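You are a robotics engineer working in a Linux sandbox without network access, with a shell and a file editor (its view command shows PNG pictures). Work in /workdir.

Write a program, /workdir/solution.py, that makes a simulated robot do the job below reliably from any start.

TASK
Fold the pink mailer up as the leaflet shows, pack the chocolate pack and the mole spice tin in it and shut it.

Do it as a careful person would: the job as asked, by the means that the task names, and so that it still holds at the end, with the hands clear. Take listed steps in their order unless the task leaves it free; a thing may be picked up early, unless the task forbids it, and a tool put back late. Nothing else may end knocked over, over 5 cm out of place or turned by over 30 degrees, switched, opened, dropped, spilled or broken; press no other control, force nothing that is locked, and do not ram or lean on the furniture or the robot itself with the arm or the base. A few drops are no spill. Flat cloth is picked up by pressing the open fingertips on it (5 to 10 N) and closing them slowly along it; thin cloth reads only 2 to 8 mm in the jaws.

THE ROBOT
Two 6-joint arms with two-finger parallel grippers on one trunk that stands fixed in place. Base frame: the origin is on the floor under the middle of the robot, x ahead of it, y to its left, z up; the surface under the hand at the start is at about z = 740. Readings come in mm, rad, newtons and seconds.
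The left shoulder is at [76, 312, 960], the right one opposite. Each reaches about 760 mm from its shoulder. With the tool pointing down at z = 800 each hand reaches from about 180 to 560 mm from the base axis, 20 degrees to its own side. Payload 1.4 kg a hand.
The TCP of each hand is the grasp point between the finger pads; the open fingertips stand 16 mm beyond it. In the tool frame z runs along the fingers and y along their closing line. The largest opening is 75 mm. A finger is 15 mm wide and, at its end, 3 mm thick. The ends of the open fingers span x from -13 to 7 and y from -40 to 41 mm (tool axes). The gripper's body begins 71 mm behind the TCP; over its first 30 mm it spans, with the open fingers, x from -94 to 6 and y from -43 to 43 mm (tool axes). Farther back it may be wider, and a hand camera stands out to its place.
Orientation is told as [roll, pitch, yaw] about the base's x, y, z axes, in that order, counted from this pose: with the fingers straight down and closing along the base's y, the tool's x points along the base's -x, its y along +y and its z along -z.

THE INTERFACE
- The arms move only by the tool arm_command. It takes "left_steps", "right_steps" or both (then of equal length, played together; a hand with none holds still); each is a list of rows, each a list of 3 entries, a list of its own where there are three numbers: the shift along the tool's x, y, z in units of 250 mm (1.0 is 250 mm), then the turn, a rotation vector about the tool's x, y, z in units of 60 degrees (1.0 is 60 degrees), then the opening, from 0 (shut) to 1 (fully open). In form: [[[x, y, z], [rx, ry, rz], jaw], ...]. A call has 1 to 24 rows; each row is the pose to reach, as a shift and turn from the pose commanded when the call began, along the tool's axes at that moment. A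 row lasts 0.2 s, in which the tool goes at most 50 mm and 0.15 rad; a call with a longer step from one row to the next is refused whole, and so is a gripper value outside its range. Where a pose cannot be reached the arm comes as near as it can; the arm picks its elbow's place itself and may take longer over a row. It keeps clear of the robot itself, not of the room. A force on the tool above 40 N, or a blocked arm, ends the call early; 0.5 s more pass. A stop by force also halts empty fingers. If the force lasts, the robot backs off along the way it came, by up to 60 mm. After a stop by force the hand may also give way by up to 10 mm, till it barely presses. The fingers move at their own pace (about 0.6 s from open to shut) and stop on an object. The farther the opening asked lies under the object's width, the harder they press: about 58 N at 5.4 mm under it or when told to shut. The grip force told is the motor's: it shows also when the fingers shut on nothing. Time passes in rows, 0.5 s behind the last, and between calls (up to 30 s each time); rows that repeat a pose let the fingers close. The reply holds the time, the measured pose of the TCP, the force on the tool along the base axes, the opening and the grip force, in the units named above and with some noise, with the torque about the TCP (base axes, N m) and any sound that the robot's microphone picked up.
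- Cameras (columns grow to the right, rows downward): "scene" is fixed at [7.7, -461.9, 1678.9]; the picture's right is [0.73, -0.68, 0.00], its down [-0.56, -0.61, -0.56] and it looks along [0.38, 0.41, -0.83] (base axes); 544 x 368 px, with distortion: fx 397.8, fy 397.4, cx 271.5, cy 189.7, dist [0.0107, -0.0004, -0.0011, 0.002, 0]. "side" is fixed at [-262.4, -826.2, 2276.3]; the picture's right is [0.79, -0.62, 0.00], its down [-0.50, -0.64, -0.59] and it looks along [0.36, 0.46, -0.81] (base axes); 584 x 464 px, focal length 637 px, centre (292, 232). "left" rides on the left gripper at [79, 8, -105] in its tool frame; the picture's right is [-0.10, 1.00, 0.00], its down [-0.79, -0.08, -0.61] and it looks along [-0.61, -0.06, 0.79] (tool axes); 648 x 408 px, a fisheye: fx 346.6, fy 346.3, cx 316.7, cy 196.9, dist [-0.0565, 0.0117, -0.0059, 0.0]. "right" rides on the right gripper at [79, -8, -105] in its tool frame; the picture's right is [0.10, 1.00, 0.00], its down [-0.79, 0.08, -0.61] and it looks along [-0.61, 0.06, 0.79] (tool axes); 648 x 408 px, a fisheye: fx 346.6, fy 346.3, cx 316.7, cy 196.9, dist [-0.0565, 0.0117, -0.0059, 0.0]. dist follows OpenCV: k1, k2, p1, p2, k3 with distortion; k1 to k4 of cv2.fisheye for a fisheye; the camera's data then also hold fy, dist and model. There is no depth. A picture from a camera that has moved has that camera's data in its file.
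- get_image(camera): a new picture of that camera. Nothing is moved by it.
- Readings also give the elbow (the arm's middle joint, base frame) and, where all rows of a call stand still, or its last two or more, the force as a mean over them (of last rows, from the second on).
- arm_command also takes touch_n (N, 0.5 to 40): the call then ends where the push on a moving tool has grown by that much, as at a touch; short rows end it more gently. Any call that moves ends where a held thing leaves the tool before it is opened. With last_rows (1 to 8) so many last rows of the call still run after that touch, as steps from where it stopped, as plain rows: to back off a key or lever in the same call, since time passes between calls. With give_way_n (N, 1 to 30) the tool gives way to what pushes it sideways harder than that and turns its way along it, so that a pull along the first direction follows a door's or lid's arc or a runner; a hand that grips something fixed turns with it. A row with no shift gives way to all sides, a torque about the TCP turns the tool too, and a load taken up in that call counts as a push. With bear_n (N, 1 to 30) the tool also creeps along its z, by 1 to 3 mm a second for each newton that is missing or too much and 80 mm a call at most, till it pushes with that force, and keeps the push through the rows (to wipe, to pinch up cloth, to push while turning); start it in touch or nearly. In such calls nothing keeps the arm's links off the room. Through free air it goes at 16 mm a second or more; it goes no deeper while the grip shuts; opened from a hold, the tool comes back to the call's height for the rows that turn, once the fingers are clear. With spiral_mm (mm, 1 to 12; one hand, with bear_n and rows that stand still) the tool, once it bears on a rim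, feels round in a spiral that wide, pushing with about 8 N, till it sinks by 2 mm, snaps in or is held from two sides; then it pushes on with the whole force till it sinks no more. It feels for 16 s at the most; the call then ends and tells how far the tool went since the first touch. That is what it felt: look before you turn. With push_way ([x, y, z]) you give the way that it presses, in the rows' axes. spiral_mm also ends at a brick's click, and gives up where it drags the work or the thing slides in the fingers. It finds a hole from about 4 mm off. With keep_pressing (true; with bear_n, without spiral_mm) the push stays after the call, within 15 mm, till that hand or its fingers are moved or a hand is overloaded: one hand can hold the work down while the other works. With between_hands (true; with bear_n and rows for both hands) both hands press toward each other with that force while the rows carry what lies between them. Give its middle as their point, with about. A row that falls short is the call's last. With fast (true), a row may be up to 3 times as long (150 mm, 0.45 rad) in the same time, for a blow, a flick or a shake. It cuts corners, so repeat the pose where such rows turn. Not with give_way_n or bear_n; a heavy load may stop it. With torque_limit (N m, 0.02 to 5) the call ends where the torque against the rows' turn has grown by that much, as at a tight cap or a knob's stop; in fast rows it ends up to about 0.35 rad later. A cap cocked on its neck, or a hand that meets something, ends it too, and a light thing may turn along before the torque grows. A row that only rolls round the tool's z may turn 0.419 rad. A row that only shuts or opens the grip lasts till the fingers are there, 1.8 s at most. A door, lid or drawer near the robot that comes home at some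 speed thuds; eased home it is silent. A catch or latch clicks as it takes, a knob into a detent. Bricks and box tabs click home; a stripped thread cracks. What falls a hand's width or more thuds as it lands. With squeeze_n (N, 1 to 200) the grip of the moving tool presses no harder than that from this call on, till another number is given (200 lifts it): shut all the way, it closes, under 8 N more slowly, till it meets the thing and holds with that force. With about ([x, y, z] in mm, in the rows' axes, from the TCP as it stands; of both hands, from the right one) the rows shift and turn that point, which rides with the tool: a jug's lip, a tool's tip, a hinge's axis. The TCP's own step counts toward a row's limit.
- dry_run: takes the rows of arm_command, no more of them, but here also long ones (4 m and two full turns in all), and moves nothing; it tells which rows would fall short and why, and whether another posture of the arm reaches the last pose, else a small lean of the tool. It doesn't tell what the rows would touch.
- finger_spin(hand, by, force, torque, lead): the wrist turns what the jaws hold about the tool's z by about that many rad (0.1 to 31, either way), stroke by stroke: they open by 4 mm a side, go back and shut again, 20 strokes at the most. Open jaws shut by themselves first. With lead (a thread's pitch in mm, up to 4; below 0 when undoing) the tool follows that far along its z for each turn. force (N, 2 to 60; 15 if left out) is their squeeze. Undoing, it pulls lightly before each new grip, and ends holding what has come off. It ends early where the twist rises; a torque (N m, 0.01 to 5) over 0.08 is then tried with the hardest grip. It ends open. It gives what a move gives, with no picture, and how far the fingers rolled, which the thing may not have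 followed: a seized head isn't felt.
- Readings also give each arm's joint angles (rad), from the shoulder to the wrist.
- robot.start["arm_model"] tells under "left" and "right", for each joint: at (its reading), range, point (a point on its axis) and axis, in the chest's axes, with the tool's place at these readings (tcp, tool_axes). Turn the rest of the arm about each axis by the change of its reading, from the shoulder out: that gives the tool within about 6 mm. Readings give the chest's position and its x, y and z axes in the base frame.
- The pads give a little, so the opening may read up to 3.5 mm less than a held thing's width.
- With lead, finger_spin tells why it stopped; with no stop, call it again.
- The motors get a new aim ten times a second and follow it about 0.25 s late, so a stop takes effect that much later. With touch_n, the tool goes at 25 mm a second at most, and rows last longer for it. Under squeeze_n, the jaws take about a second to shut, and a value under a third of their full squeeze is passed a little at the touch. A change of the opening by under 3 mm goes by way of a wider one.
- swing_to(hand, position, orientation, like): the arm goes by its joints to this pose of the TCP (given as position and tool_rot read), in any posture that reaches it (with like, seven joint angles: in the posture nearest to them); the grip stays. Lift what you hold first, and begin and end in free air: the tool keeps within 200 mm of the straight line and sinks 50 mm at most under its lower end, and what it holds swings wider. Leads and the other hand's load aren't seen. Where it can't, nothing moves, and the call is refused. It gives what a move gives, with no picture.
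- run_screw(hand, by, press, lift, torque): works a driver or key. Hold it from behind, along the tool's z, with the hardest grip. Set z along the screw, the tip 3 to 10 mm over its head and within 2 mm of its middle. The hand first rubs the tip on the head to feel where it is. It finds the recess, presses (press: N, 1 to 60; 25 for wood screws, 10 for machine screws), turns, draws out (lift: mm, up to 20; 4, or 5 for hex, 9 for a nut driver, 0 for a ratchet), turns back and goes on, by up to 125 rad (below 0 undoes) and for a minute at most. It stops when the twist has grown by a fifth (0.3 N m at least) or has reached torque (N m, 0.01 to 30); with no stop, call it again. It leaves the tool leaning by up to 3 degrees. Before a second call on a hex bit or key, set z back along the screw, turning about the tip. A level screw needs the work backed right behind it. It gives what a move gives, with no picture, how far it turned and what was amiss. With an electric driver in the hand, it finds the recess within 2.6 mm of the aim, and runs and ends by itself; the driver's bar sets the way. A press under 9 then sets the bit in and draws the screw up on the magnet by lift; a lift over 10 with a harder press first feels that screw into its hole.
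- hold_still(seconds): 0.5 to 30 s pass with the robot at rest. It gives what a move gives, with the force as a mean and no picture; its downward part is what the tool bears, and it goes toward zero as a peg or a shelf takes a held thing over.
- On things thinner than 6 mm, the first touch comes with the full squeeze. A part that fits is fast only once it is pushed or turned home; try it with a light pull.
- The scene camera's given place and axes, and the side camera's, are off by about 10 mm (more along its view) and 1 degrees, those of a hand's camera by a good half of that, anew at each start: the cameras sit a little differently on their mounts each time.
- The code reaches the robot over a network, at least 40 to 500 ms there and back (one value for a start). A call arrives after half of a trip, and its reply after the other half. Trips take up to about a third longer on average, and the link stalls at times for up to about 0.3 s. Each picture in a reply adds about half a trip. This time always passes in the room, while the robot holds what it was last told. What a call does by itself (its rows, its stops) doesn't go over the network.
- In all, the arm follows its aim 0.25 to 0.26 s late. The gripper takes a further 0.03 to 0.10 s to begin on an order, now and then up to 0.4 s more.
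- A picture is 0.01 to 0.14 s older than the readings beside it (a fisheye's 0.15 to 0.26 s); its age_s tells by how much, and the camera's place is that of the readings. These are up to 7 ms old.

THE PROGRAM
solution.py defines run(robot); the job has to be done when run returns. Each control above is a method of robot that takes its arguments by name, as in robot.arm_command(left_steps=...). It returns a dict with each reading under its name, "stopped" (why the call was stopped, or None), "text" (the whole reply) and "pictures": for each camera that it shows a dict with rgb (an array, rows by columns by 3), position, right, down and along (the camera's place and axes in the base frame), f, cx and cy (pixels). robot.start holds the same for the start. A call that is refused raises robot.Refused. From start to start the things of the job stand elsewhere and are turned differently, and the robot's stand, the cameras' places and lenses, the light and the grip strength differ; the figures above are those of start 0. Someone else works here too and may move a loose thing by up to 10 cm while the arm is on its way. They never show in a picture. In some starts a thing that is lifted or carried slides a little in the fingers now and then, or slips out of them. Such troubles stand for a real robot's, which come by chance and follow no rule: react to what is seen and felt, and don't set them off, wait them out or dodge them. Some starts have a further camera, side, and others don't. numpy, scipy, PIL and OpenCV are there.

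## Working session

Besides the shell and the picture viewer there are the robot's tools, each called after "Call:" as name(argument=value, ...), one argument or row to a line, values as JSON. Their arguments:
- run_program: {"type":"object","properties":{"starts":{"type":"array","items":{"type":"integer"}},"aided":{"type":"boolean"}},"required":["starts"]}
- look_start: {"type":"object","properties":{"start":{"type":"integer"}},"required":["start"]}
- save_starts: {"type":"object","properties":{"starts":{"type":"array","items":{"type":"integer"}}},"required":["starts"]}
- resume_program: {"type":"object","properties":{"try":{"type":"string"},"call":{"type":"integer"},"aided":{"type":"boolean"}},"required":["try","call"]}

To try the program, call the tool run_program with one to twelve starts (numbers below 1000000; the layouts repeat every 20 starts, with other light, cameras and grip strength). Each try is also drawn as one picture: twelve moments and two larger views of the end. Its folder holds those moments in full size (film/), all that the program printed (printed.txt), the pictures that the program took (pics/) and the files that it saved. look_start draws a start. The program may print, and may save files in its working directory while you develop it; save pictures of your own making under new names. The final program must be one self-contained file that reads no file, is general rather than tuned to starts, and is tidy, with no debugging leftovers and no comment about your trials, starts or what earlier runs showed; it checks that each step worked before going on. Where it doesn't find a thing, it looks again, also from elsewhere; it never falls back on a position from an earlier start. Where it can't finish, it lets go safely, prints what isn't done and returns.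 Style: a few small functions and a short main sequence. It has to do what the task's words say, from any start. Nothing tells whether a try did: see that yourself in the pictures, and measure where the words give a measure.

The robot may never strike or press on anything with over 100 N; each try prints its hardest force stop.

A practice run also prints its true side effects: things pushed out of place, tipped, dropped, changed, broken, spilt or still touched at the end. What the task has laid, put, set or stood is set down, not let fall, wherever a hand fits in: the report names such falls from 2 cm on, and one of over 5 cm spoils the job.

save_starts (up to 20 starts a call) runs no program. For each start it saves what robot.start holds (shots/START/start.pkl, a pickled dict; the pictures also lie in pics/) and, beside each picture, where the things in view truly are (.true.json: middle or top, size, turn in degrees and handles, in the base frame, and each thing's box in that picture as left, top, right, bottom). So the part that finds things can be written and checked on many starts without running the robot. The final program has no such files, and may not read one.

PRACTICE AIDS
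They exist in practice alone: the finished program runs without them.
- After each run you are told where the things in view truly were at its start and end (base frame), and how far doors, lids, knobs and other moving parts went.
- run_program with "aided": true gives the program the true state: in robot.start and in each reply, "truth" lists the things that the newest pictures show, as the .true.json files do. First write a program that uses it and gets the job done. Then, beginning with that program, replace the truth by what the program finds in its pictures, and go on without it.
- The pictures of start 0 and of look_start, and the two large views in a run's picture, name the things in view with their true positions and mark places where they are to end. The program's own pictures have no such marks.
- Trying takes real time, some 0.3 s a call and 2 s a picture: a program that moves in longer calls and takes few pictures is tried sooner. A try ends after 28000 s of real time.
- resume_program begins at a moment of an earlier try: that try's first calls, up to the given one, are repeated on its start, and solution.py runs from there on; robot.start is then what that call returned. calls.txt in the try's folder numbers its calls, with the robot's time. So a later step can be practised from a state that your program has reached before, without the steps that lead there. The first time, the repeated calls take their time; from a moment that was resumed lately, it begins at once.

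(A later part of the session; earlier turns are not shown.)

```bash
cd /workdir; cat src/c_cell.py src/d_moves.py; cat solution.py
```

```text
# ---------------------------------------------------------------- the robot and what it knows

RESTS = [((-70, 140, 130), tool(-90, 25)), ((-70, 200, 210), tool(-80, 20, 60)), ((-40, 110, 250), tool(-90, 10))]


class Cell:
    """The two hands, and the mailer as it was last seen."""

    def __init__(self, robot):
        self.robot, self.reply = robot, robot.start
        self.box = flat_box((340, 0, 0))
        self.hands = self.left, self.right = Hand(self, "left"), Hand(self, "right")
        self.sightings, self.blank_places = [], []
        self.pictures = []
        self.clicks = 0
        self.lose_command()

    def call(self, control, **arguments):
        try:
            reply = getattr(self.robot, control)(**arguments)
        except self.robot.Refused as why:
            raise Setback(why) from why
        if "left_position" in reply:
            self.reply = reply
        self.clicks += "click" in reply["text"]
        return reply

    def lose_command(self):
        """After a stop the commanded poses are about the measured ones."""
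        self.command_known = False
        for hand in self.hands:
            hand.sent = np.r_[hand.joints(), hand.last.jaw]

    def restate_command(self):
        for hand in self.hands:
            pose = hand.arm.chain(hand.sent[:6])[0]
            angles = Rotation.from_matrix(pose[:3, :3] @ FINGERS_DOWN).as_euler("xyz")
            self.call("swing_to", hand=hand.name, position=list(pose[:3, 3]), orientation=list(angles),
                      like=self.reply[hand.name + "_joint angles"])
        self.command_known = True

    def spaced(self, commands):
        """The commands, with rows put in wherever a step would be too long."""
        rows = [np.array([hand.sent for hand in self.hands])]
        for command in commands:
            steps = [hand.shift(a, b) for hand, a, b in zip(self.hands, rows[-1], command)]
            count = int(max(max(norm(step[:3]) / 46, norm(step[3:]) / 8) for step in steps)) + 1
            rows += list(np.linspace(rows[-1], command, count + 1)[1:])
        return rows[1:]

    def play(self, **options):
        """Runs the planned rows of both hands together."""
        count = max(len(hand.rows) for hand in self.hands)
        rows = {hand: hand.rows + [hand.last] * (count - len(hand.rows)) for hand in self.hands}
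        commands = list(zip(*(list(hand.commands(rows[hand], rows[hand.other])) for hand in self.hands)))
        for hand in self.hands:
            hand.rows = []
        for _ in range(count // 8 + 8):
            commands = self.spaced(commands)
            if not commands:
                return
            batch = commands[:24]
            steps = {hand.name + "_steps": [hand.step_to(row[i]) for row in batch] for i, hand in enumerate(self.hands)}
            reply = self.call("arm_command", **steps, **options)
            for hand, command in zip(self.hands, batch[-1]):
                hand.sent = command
            if not reply["stopped"] and "out of reach" not in reply["text"]:
                commands = commands[24:]
                continue
            self.lose_command()
            let_slip = re.search(r"stopped in row (\d+).*left the tool", reply["text"])  # also when card gives way
            if not let_slip:
                raise Setback(reply["stopped"] or "a pose is out of reach")
            commands = commands[int(let_slip[1]) - 1:]
        raise Setback("the move was stopped again and again")

    def dwell(self, seconds):
        self.call("hold_still", seconds=seconds)

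    def rest(self, viewpoint=0):
        """Both hands go to where their cameras see the box."""
        place = np.clip(self.box.place, (330, -60, -8), (450, 60, 8))
        for hand in self.hands:
            hand.loosen().to(*hand.placed(place, *RESTS[viewpoint]), jaw=0, push=NONE).wait(1)
        self.play()
        if not self.command_known:
            self.restate_command()

    def back_off(self):
        """Both hands let go and draw out along their fingers."""
        for hand in self.hands:
            hand.stay()
        for hand in sorted(self.hands, key=lambda hand: -hand.at()[2]):
            for _ in range(3):
                try:
                    p, R, jaw, _ = hand.aim()
                    out = p - np.clip(170 - p[2], 20, 110) * R[:, 2]
                    hand.to(jaw=min(75, jaw + 10 * (jaw > 1))).to(out, step=15).to((*out[:2], max(out[2], 130))).go()
                    break
                except Setback:
                    hand.stay()

    def picture(self, hand):
        return Picture(hand, self.call("get_image", camera=hand.name)["pictures"][hand.name])

    def measure(self, hands, hopes, widest=32):
        """Fits the box to new pictures. Each hope gives creases that may have moved, and where to."""
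        self.pictures = [self.picture(hand) for hand in hands]
        names = sorted({name for hope in hopes for name in hope})
        starts = [self.box] + [self.box.folded(hope) for hope in hopes]
        _, box = max((search(self.pictures, start, names, widest) for start in starts), key=lambda found: found[0])
        spread = np.r_[4, 4, 2, 0, np.full(len(PANELS) - 1, 3.0)]
        box, _, quality = refine(self.pictures, box, spread, (0.2, 0.05))
        if quality > 0.5:
            self.box = box
        return quality > 0.5

    def look(self, *hopes):
        for viewpoint in range(len(RESTS)):
            self.rest(viewpoint)
            if self.measure(self.hands, hopes, 64 if viewpoint else 32):
                return
            hopes += ({name: self.box[name] for name in list(PANELS)[1:]},)
        raise Unfinished("the mailer cannot be made out")


# ---------------------------------------------------------------- calibration on the flat blank

HIGH_VIEWS = [((-20, 150, 230), tool(-90, 0, 0), 0), ((-30, 90, 200), tool(-90, 20), 0),
              ((40, 60, 120), tool(0, 5, 0), 75), ((10, 120, 70), tool(-60, 25, 0), 40), ((-20, 110, 70), tool(0, 0, 35), 20)]
LOW_VIEWS = [(*RESTS[0], 0), ((-10, 20, 60), tool(0, 35, 0), 50), ((60, 10, 80), tool(-90, 30, 60), 0),
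             ((30, 130, 60), tool(-90, 58), 75), ((0, 120, 60), tool(-66, 60), 25),
             ((-10, 0, 60), tool(-90, 25, 0), 0), ((0, 140, 70), tool(0, -12, 0), 0)]


def fit_arms(cell):
    """Fits the arms' errors and the blank's places to all sightings; gives each one's miss in mm."""
    def misses(x):
        errors, places = dict(zip(cell.hands, x[:36].reshape(2, -1))), x[36:].reshape(-1, 3)
        return np.array([shift_between(on_table(places[epoch]) @ camera @ inv(hand.arm.mount),
                                       hand.arm.true_pose(q, errors[hand], sag))
                         for hand, epoch, q, sag, camera in cell.sightings]) * vec(1, 1, 1, 2, 2, 2)

    def costs(x):
        return np.r_[misses(x).ravel(), 0.5 * x[:36] / np.tile(ERROR_SPREAD, 2)]

    x = np.r_[cell.left.arm.errors, cell.right.arm.errors, np.ravel(cell.blank_places)]
    x = least_squares(costs, x, max_nfev=4).x
    cell.left.arm.errors, cell.right.arm.errors = x[:36].reshape(2, -1)
    cell.blank_places = list(x[36:].reshape(-1, 3))
    cell.box = flat_box(cell.blank_places[-1])
    return norm(misses(x), axis=1)


def photograph(cell, views):
    """Each hand in turn takes pictures of the blank while the other keeps out of sight."""
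    place, pictures = np.clip(cell.box.place, (335, -80, -10), (360, 80, 10)), []
    for hand in cell.hands:
        hand.other.aside().go()
        for p, R, jaw in views:
            hand.to(*hand.placed(place, p, R), jaw).wait(2).go()
            pictures.append(cell.picture(hand))
    cell.right.aside().go()
    return pictures


def find_blank(cell):
    for viewpoint in (1, 2, 0):
        cell.rest(viewpoint)
        pictures = [cell.picture(hand) for hand in cell.hands]
        starts = [flat_box((340, y, yaw)) for y in (-80, 140) for yaw in range(-120, 181, 60)]
        _, box = max((search(pictures[::-1], start, [], 64, 16) for start in starts), key=lambda found: found[0])
        if any(sight(picture, box) is not None for picture in pictures):
            cell.box = box
            return
    raise Unfinished("the flat mailer is not to be seen")


def sight(picture, box):
    """The camera's pose in the frame of the flat blank, or None."""
    picture.locate()
    _, box = search([picture], box, [])
    _, (camera,), quality = refine([picture], box, 0 * box.state, (30, 5), (20, 10, 5, 3))
    return inv(on_table(box.place)) @ camera if quality > 0.6 else None


def calibrate(cell, views):
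    """Learns where the fingers truly are. It begins anew if the blank is moved meanwhile."""
    known = cell.sightings, cell.blank_places
    for _ in range(3):
        cell.sightings, cell.blank_places = list(known[0]), known[1] + [cell.box.place]
        pictures = photograph(cell, views)
        for hand in cell.hands:
            own = [picture for picture in pictures if picture.hand is hand]
            if not known[0]:
                hand.arm.mount = fit_mount(own, hand.arm.told_mount)
            for picture in own:
                camera = sight(picture, cell.box)
                if camera is not None:
                    cell.sightings.append((hand, len(known[1]), picture.q, hand.arm.sag(picture.q), camera))
                    if len(cell.sightings) < 10:
                        fit_arms(cell)
        new = [sighting[0] for sighting in cell.sightings[len(known[0]):]]
        if min(map(new.count, cell.hands)) > len(views) / 2 and np.sort(fit_arms(cell))[-2] < 3:
            cell.pictures = pictures
            return
        find_blank(cell)
    raise Unfinished("the arms could not be calibrated on the blank")


# ---------------------------------------------------------------- basic moves

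HOLD = tool(-90, 22, forward=25)


def hold(hand, p, R, force, height=80):
    """Presses the shut fingertips on the card at p."""
    p = vec(*p)
    hand.to(p + height * Z, R, 0).to(p + 9 * Z).to(p + 0.5 * Z, step=3).to(push=-force * Z).go()
    hand.share = 0.8


def release(hand, z=110):
    hand.share = 0
    hand.relax().to(push=NONE).by(8 * Z).to((*hand.aim().p[:2], z), step=25).go()


def drag(cell, x):
    """Two open fingertips press on the card and slide it toward (x, 0), square to the robot."""
    box = cell.box
    hand = cell.left if box.place[1] >= 0 else cell.right
    p = vec(max(-5, 1.25 * (360 - box.place[0])) if box["back"] < 10 else -5, 0, CARD + 0.5)
    yaw = (box.place[2] + 180) % 360 - 180
    spare = yaw - np.clip(yaw, -45, 45)
    R = rot(-spare * hand.mirror[1, 1] * Z) @ tool(0, 25, 0)
    hand.other.aside().go()
    hand.to(p + 110 * Z, R, 75).to(p + 9 * Z).to(p, step=3).to(push=-10 * Z).go()
    goal = vec(x, 0, spare)
    end, turned = hand.placed(goal, p, R)
    hand.to(push=6 * unit(end - p) - 10 * Z).to(end, turned, step=10, turn=3).go(chunk=8)
    cell.box = Box(np.r_[goal, box.state[3:]])
    release(hand)
import sys; sys.path.insert(0,'/workdir/dev')
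from harness import *
import prog as P
def body(c):
    P.find_blank(c); P.calibrate(c,HIGH_VIEWS); mark('coarse')
    P.drag(c,340); c.look(); mark('dragged'); P.calibrate(c,LOW_VIEWS); c.look(); mark('fine')
def run(robot): session(robot,body)
```

```bash
cd /workdir; cat dev/fold.py
```

```text
from bot4 import *
U,V,Z=np.eye(3); O=np.zeros(3)
def press(h,u,v,R,force=25,top=40):
    """closed fingertips hold the card down"""
    h.finger=0; h.via([(A(u,v,top),R,0),A(u,v,12)]); h.via([A(u,v,3.5),(None,None,None,-force*Z)],step=3)
def lift(h,z=60):
    p=h.aim()[0]; h.via([(None,None,None,O),A(p[0],p[1],p[2]+8),A(p[0],p[1],z)],step=20); h.bias=np.zeros(3)
def trailing(h,R,d): h.finger=-np.sign(R[:,1]@d)
def scoop(h,hinge,r,R,top,pre=5,back=7):
    """lifts the free edge that lies r beyond the crease at hinge, from the side"""
    trailing(h,R,-V); edge=hinge*[1,1,0]+r*V
    h.via([(edge+back*V+25*Z,R,75),edge+back*V+8*Z]); h.settle(edge+back*V+3.5*Z,tol=(2,1.5,.6)); h.show('down')
    h.via([edge+back*V+1.5*Z,edge+1.5*Z,edge-pre*V+1.5*Z],step=2.5); h.show('poke')
    arc=lambda a:hinge+(r*cs(a)[0]-pre)*V+r*cs(a)[1]*Z
    a0=0
    for a in [x for x in (15,) if x<top]+[top]:
        h.via([arc(x) for x in np.linspace(a0,a,5)[1:]],step=2 if a0==0 else 4); h.show(a); a0=a
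def elastic(a): return np.interp(a,[0,25,46,82,129],[0,24,29,45,58])
class Crease:
    """a fold line through at; the panel points along e0 when flat and along e1 at 90 degrees"""
    def __init__(s,at,e0,e1,k): s.at=A(*at); s.e0=e0; s.e1=e1; s.k=k
    def way(s,a): return cs(a)[0]*s.e0+cs(a)[1]*s.e1
    def point(s,a,r,off=0): return s.at+r*s.way(a)-off*s.way(a+90)
    def polar(s,p,off=0):
        x,y=(p-s.at)@s.e0,(p-s.at)@s.e1; r=np.hypot(x,y)
        return (np.degrees(np.arctan2(y,x)+np.arcsin(off/r))+60)%360-60,r
def swing(h,c,r,off,rest,a0,a1,R1=None,step=8,radial=0,drag=1.5,share=.8,chunk=0,jaw=None):
    R0=h.aim()[1]; rv=Rot.from_matrix(R0.T@(R0 if R1 is None else R1)).as_rotvec()
    pts=[]; hp=[]; o=h.other; p0,Ro,jo,fo=o.aim()
    for t in np.linspace(0,1,int(abs(a1-a0)/step)+2)[1:]:
        a=a0+(a1-a0)*t; f=c.k*np.clip(a-rest,0,elastic(a))/r*(c.way(a+90)-radial*c.way(a))
        pts.append((c.point(a,r,off),R0@Rot.from_rotvec(rv*t).as_matrix(),h.jaw if jaw is None else h.jaw+(jaw-h.jaw)*t,f+drag*np.sign(a1-a0)*c.way(a+90)))
        hp.append((p0,Ro,jo,fo*Z-share*f*[1,-1,0]))
    for i in range(0,len(pts),chunk or 99):
        h.b.play({h:pts[i:i+(chunk or 99)],o:hp[i:i+(chunk or 99)]})
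        if chunk: h.trim()
    h.show('a=%.0f r=%.0f'%c.polar(h.at(),off))

def rod(hd,ln): return Rz(hd+90)@ori(0,ln,-90)
def dwell(b,t):
    r=b.r.hold_still(seconds=t); b.note(r)
    if 'click' in r['text']: b.say('  CLICK')
def reframe(b,x,y,yaw):
    """changes the box frame; the hands' aims stay where they are in the room"""
    old=b.Rb; b.frame(x,y,yaw)
    for h in (b.L,b.R): h.f=h.M@b.Rb.T@old@h.M@h.f
def truth_frame(b):
    m=b.truth['pink mailer']; reframe(b,*m['centre'][:2],m['yaw']+90); b.say('frame',m['centre'],m['yaw']+90)
def drag(b,x,y,yaw,N=7,v=122):
    """both hands press on the side panels and slide the blank to a new place"""
    R=ori(-90,30,-90); hs=(b.L,b.R)
    for h in hs: h.finger=0
    b.both(*[[(A(0,v+15,70),R,0,O),A(0,v,12)]]*2); b.both(*[[A(0,v,3.5),(None,None,None,-N*Z)]]*2,step=3)
    d=b.Rb.T@(A(x,y,740)-b.cb); turn=yaw-np.degrees(np.arctan2(b.Rb[1,0],b.Rb[0,0]))
    n=int((np.linalg.norm(d)+abs(turn)*2.2)/10)+2; paths={}
    for h in hs:
        at=lambda t:h.M@(d*t+Rz(turn*t)@h.M@A(0,v,3.5)); way=lambda t:(at(t+.01)-at(t))/(1e-6+np.linalg.norm(at(t+.01)-at(t)))
        paths[h]=[(at(t),h.M@Rz(turn*t)@h.M@R,0,-N*Z+(.55*N+1)*way(t)) for t in np.linspace(0,1,n+1)]
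    b.play(paths); [h.show('drag') for h in hs]
    reframe(b,x,y,yaw); b.both(*[[(None,None,None,O),A(0,v,12),A(0,v+15,70)]]*2,step=20)
def fold_ear(h,s,top=142,z=15,r=34):
    """s=-1: the front ear, s=1: the back one"""
    c=Crease((s*52.5,85,z),V,-s*U,3.6); h.finger=0
    R0,R1=(rod(-72,55),rod(-72,52)) if s<0 else (rod(-95,55),rod(-62,55))
    p=c.point(0,r,0)+s*28*U
    h.via([(p+45*V+30*Z,R0,0,O),p]); h.show('ear')
    swing(h,c,r,11 if s<0 else 7,0,-20,50,step=10,chunk=4)
    swing(h,c,r,4,0,50,100,Rz(10*(s>0))@R0 if s>0 else R0,step=10,chunk=3)
    swing(h,c,r,5,0,100,top,R1,step=7,chunk=2); dwell(h.b,4); h.show('top')
    h.relax(); swing(h,c,r,6,150,top,80,step=20); h.via([(h.aim()[0]+45*V+20*Z,None,None,O)]); h.show('off')
def chain(a,b,r,off=0):
    """the point r along the inner wall, off outside it, with the outer wall at a and both top creases at b together"""
    way=lambda x:cs(x)[0]*V+cs(x)[1]*Z
    return A(0,88.2,1.5)+63.1*way(a)+6.8*way(a+b/2)+r*way(a+b)-off*way(a+b+90)
def scoop_side(h,u=-25,top=40,pre=4,back=7):
    R=ori(0,60,-90); trailing(h,R,-V); edge=A(u,218.5,0)
    h.via([(edge+back*V+25*Z,R,75),edge+back*V+8*Z]); h.settle(edge+back*V+3.5*Z,tol=(2,1.5,.6)); h.show('down')
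    h.via([edge+back*V+1.5*Z,edge+1.5*Z,edge-pre*V+1.5*Z],step=2.5); h.show('poke')
    a0=0
    for a1 in (5,15,top):
        h.via([chain(a,1.1*a,60.4-pre)+u*U for a in np.linspace(a0,a1,6)[1:]],step=3 if a0==0 else 8); h.show(a1); a0=a1
def roll_side(h,u=-18,fwd=14):
    b_=h.b; o=h.other; p0,Ro,jo,fo=o.aim()
    Rl=lambda ln:Ry(-fwd)@ori(0,ln,-90)
    h.finger=0; start=chain(6,16,38,6)+u*U
    h.via([(start+55*V+10*Z,Rl(66),0,O),start],step=15); h.show('under')
    trailing(h,Rl(66),V)
    keys=[(chain(35,35,38,4)[1:],58,0,(-3,1)),(chain(60,48,38,3)[1:],48,0,(-4,-1)),(chain(72,62,38,3)[1:],46,66,(-3,-3)),((55,80),44,None,(-2,-4)),((50,66),38,None,(0,-5)),
          ((66,66),38,None,(3,-9)),((67,55),25,None,(3,-11)),((67,42),12,None,(5,-8)),((74,28),3,None,(5,-5))]
    for (v,z),ln,j,f in keys:
        pts=h.line([(A(u,v,z),Rl(ln),(91-v)/cs(ln)[0] if j is None else j,A(0,*f))],step=9,rstep=.08)
        for i in range(0,len(pts),3):
            f=pts[i:i+3][-1][3]*(z>70)
            b_.play({h:pts[i:i+3],o:[(p0,Ro,jo,fo*Z-.8*f*[1,-1,0])]}); h.trim()
        h.show('%.0f,%.0f'%(v,z))
HOLD=Ry(-25)@ori(0,22,-90)
def front_wall(b,top=160):
    L,R=b.L,b.R
    scoop(L,A(-78,85,1.5),47,Rz(-8)@ori(0,60,-90),45)
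    L.via([(A(-78,150,30),None,None,O)],step=10); L.show('ear')
    Rs=rod(-62,66); p=A(-99,70,3.2)
    L.via([(p+75*V+8*Z,Rs,75)],step=10); L.settle(p+70*V+.3*Z,tol=(2,2,.5)); L.via([p+25*V],step=8); L.go(p,step=4); L.show('in')
    c=Crease((-51.5,70,1.5),-U,Z,13); a0=4
    for a1,r,off,rad,Rr,j in ((25,48,2,.3,None,75),(50,50,3,.6,None,75),(75,50,5,.6,rod(-60,64),55),(100,52,7,.3,rod(-58,58),35),(125,53,6,.1,rod(-56,52),20),(top,53,3,0,rod(-55,50),10)):
        swing(L,c,r,off,0,a0,a1,Rr,step=5,radial=rad,chunk=3,jaw=j); a0=a1
    L.go(None); L.trim(); L.go(None); dwell(b,5); L.show('top')
    L.relax(); swing(L,c,50,8,170,top,75,rod(-60,60),step=10); L.via([(A(-90,160,60),None,0,O)]); L.show('off')
def nudge_back(h,top=97):
    c=Crease((51.5,68,1.5),U,Z,12); h.finger=0
    h.via([(A(40,220,110),rod(-85,70),0,O),A(110,175,100),c.point(55,90,6)])
    swing(h,c,90,6,80,55,top,rod(-98,70),radial=.2,step=8); dwell(h.b,1); swing(h,c,90,6,130,top,65,rod(-90,70),step=12)
    h.via([(A(100,175,100),rod(-85,70),0,O),A(20,240,90)]); h.show('nudged')
def roll2(h,u=-15,fwd=25,keys2=None):
    b_=h.b; o=h.other; p0,Ro,jo,fo=o.aim()
    Rl=lambda ln:Ry(-fwd)@ori(0,ln,-90)
    h.finger=0; start=chain(6,16,34,6)+u*U
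    h.via([(start+55*V+10*Z,Rl(62),0,O),start],step=15); h.show('under')
    trailing(h,Rl(66),V)
    keys=[(chain(35,35,34,4)[1:],56,0,(-3,1)),(chain(60,48,34,3)[1:],48,0,(-4,-1)),(chain(72,62,34,3)[1:],46,66,(-3,-3)),((60,80),44,None,(-2,-4))]+(keys2 or [((54,70),40,None,(0,-5)),((54,62),38,None,(0,-7)),
          ((55,52),30,None,(3,-9)),((60,42),20,None,(4,-9)),((66,34),12,None,(6,-9)),((72,29),5,None,(7,-9)),((77,26),0,None,(7,-9))])
    for (v,z),ln,j,f in keys:
        pts=h.line([(A(u,v,z),Rl(ln),(91-v)/cs(ln)[0] if j is None else j,A(0,*f))],step=9,rstep=.08)
        for i in range(0,len(pts),3):
            f=pts[i:i+3][-1][3]*(z>70)
            b_.play({h:pts[i:i+3],o:[(p0,Ro,jo,fo*Z-.8*f*[1,-1,0])]}); h.trim()
        h.show('%.0f,%.0f'%(v,z))
def nudge_front(h,top=100):
    c=Crease((-51.5,70,1.5),-U,Z,12); h.finger=0
    h.via([(A(-90,190,90),rod(-62,60),0,O),c.point(50,50,6)])
    swing(h,c,50,6,80,50,top,radial=.1,step=8); dwell(h.b,1); h.show('n'); swing(h,c,50,6,130,top,60,step=12)
    h.via([(A(-90,190,90),None,0,O),A(-20,240,90)]); h.show('nudged')
def roll3(h,u=-15):
    roll2(h,u,keys2=[((54,70),40,None,(0,-5)),((54,60),38,None,(0,-7)),((58,44),24,None,(3,-5)),((65,27),6,None,(3,-3))])
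    h.finger=0; h.relax(); h.go(A(u,79,24),Ry(-25)@ori(0,0,-90),23,O); h.show('straddle')
    h.via([(A(u,82,26.5),None,17),(A(u,84,29),None,12.5),(A(u,85,31),None,8.3),A(u,85,32)]); h.show('shut'); h.b.say(h.b.last[h.name+'_gripper_force'])
    h.via([(A(u,85,28),None,None,-18*Z),A(u,85,14)],step=3); h.show('slid')
    h.go(h.at(),None,None,O); h.go(None,None,30,O); h.go(A(u-25,85,85)); h.show('up')
LIDUP=Ry(-7); HINGE=A(59,0,64)
def onlid(v,s,off=0): return HINGE+LIDUP@A(off,v,s)
def grab_lid(h,v=-10):
    R=LIDUP@ori(-90,20,-90); h.finger=0; p=onlid(v,90)
    h.via([(A(50,200,168),R,75,O),A(78,130,168),A(78,v+8,168)]); h.via([p+24*U,(p,None,0)],step=15); dwell(h.b,.5); h.show('lid')
def drop_lid(h):
    p,R,_,_=h.aim(); h.go(None,None,50,O); h.via([p+A(8,8,16),A(60,130,168),A(50,200,165)]); h.show('dropped')
def fold_wing(h,top=145,r=42):
    c=Crease(onlid(76.7,58),V,LIDUP@-U,5.5); h.finger=0; R0=rod(-86,62); p=c.point(0,r,0)+25*U
    h.via([(A(40,200,130),R0,0,O),p+45*V+10*Z,p]); h.show('wing')
    swing(h,c,r,7,0,-20,50,step=10,chunk=4)
    swing(h,c,r,4,0,50,100,rod(-76,65),step=10,chunk=3)
    swing(h,c,r,4,0,100,top,rod(-55,65),step=7,chunk=2); dwell(h.b,4); h.show('top'); h.other.show()
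    h.relax(); swing(h,c,r,6,150,top,70,rod(-76,65),step=20); h.via([(h.aim()[0]+70*V+20*Z,None,None,O)]); h.show('off')
LH=A(56,0,64.5)
def way(a): return cs(a)[0]*U+cs(a)[1]*Z
def onflap(L,phi,r,v=0): return LH+99.6*way(L)+r*way(L+phi)+v*V
def standoff(R,n): return 1.5+max(-n@R@A(x,y,0) for x in (-11,4) for y in (-2.5,2.5))
def back_up(h):
    h.finger=0; R=rod(-97,62); h.via([(A(60,200,110),rod(-88,62),0,O),A(92,150,90),(A(85,0,50),R)]); h.go(A(62,0,48),step=8); h.show('back')
def prefold(h,top=85,L1=84,v=15,r=25):
    o=h.other; po,Ro,jo,_=o.aim(); R0=ori(-90,35,-90); h.finger=0
    p=onflap(90,0,r,v); h.via([(A(50,200,190),LIDUP@R0,60,O),p+60*V+10*Z]); h.via([p,(p,R0,0)],step=15); dwell(h.b,.5); h.show('flap')
    for t0,t1 in ((0,.35),(.35,.7),(.7,1)):
        pts=[]; hp=[]
        for t in np.linspace(t0,t1,7)[1:]:
            L=90+(L1-90)*min(1,2*t); phi=top*t; f=10.6*elastic(phi)/100
            pts.append((onflap(L,phi,r,v),Ry(90-L-phi)@R0,0,f*way(L-90))); hp.append((po,Ro,jo,-f*U))
        h.b.play({h:pts,o:hp}); h.trim(); o.trim(); h.show('%.0f'%phi)
    dwell(h.b,3); o.show(); h.relax(); o.relax()
    back=np.linspace(top,40,8)[1:]
    h.b.play({h:[(onflap(86,phi,r,v),Ry(4-phi)@R0,0,O) for phi in back],o:[(po,Ro,jo,O)]})
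    p,R,_,_=h.aim(); h.go(None,None,40); h.via([p-50*R[:,2],(p-50*R[:,2]+A(10,30,30),None,0)]); h.show('let go')
def tuck(h,r=38,v=10):
    o=h.other; po,Ro,jo,_=o.aim(); h.finger=0
    def pose(L,phi,f):
        n=way(L+phi-90); R=rod(np.interp(L+phi,[150,250],[-88,-60]),48); return onflap(L,phi,r,v)+standoff(R,n)*n,R,0,-f*n
    p,R,_,_=pose(85,30,0); h.via([(p+A(-20,60,25),R),p+10*Z,p],step=20)
    for keys in (((95,48,2),(105,60,5)),((113,72,7),(120,85,9)),((126,96,11),(133,105,12)),((140,109,12),(147,109,12)),((152,107,12),(157,104,12))):
        pts=h.line([pose(*k) for k in keys],step=6,rstep=.06); h.b.play({h:pts,o:[(po,Ro,jo,-max(0,q[3][0])*U) for q in pts]}); h.trim(); o.trim(); h.show(keys[-1][:2])
def hold_rim(h,u=-15,N=25):
    h.finger=0; R=ori(0,28,-90); h.via([(A(u,150,100),R,0,O),A(u,87,78)]); h.settle(A(u,85.5,71),tol=(3,.8,1)); h.via([A(u,85.5,66),(None,None,None,-N*Z)],step=3); h.show('rim')
def tuck(h,r=38,v=-30):
    o=h.other; po,Ro,jo,fo=o.aim(); h.finger=0
    def pose(L,phi,f):
        n=way(L+phi-90); R=rod(np.interp(L+phi,[150,250],[-88,-62]),46); return onflap(L,phi,r,v)+standoff(R,n)*n,R,0,-f*n
    p,R,_,_=pose(85,32,0); h.via([(A(35,80,228),R),A(45,v,225),p],step=20)
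    for keys in (((95,48,2),(105,60,4)),((113,72,6),(120,85,8)),((126,96,10),(133,105,11)),((140,109,11),(147,109,11)),((152,107,11),(157,104,11))):
        pts=h.line([pose(*k) for k in keys],step=6,rstep=.06); h.b.play({h:pts,o:[(po,Ro,jo,fo-.6*q[3][0]*U) for q in pts]}); h.trim(); h.show(keys[-1][:2])
def fork(L,phi,a=25,r=40,v=30,gap=0,lean=50):
    """pose whose two fingertips rest on the lid and on the flap"""
    H=A(53,0,64.5); C=H+99.6*way(L); T1=C-a*way(L)+1.5*way(L-90); T2=C+r*way(L+phi)+(1.5+gap)*way(L+phi-90)
    t=A(0,-cs(lean)[1],-cs(lean)[0]); d=T2-T1; d[1]=-(d@t)/t[1]; w=np.linalg.norm(d); c=d/w
    R=np.c_[np.cross(-c,t),-c,t]
    if (R[:,0]@way(L+phi/2-90))>0: R=R@Rz(180)
    return T1+d/2+v*V-4*R[:,0],R,min(w,75)
def tuck(h):
    o=h.other; po,Ro,jo,fo=o.aim(); h.finger=0
    def pose(L,phi,gap,f1,f2): return (*fork(L,phi,gap=gap),-f1*way(L-90)-f2*way(L+phi-90))
    p,R,j,_=pose(82,35,3,0,0); h.via([(p+A(8,90,30),R,j),p+8*U,p],step=20)
    for keys in (((100,38,3,3,0),),((115,50,0,2,1),(125,75,0,1,5)),((133,100,0,3,8),(140,110,0,4,8)),((147,110,0,4,8),(156,106,0,4,8))):
        pts=h.line([pose(*k) for k in keys],step=6,rstep=.1); h.b.play({h:pts,o:[(po,Ro,jo,fo-.6*q[3][0]*U) for q in pts]}); h.trim(); h.show(keys[-1][:2])
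def shut(h):
    o=h.other; po,Ro,jo,fo=o.aim()
    for keys in (((158,90,0,4,3),(162,70,2,5,0)),((170,40,6,8,0),),((176,15,8,10,0),(181,0,8,14,0))):
        pts=h.line([(*fork(L,phi,gap=gap),-f1*way(L-90)-f2*way(L+phi-90)) for L,phi,gap,f1,f2 in keys],step=6,rstep=.1); h.b.play({h:pts,o:[(po,Ro,jo,fo)]}); h.trim(); h.show(keys[-1][:2])
    dwell(h.b,4); h.relax(); p=h.aim()[0]; h.via([(None,None,None,O),p+15*Z],step=3); h.show('up'); h.via([p+A(0,100,80)]); dwell(h.b,3); h.show('off')
```

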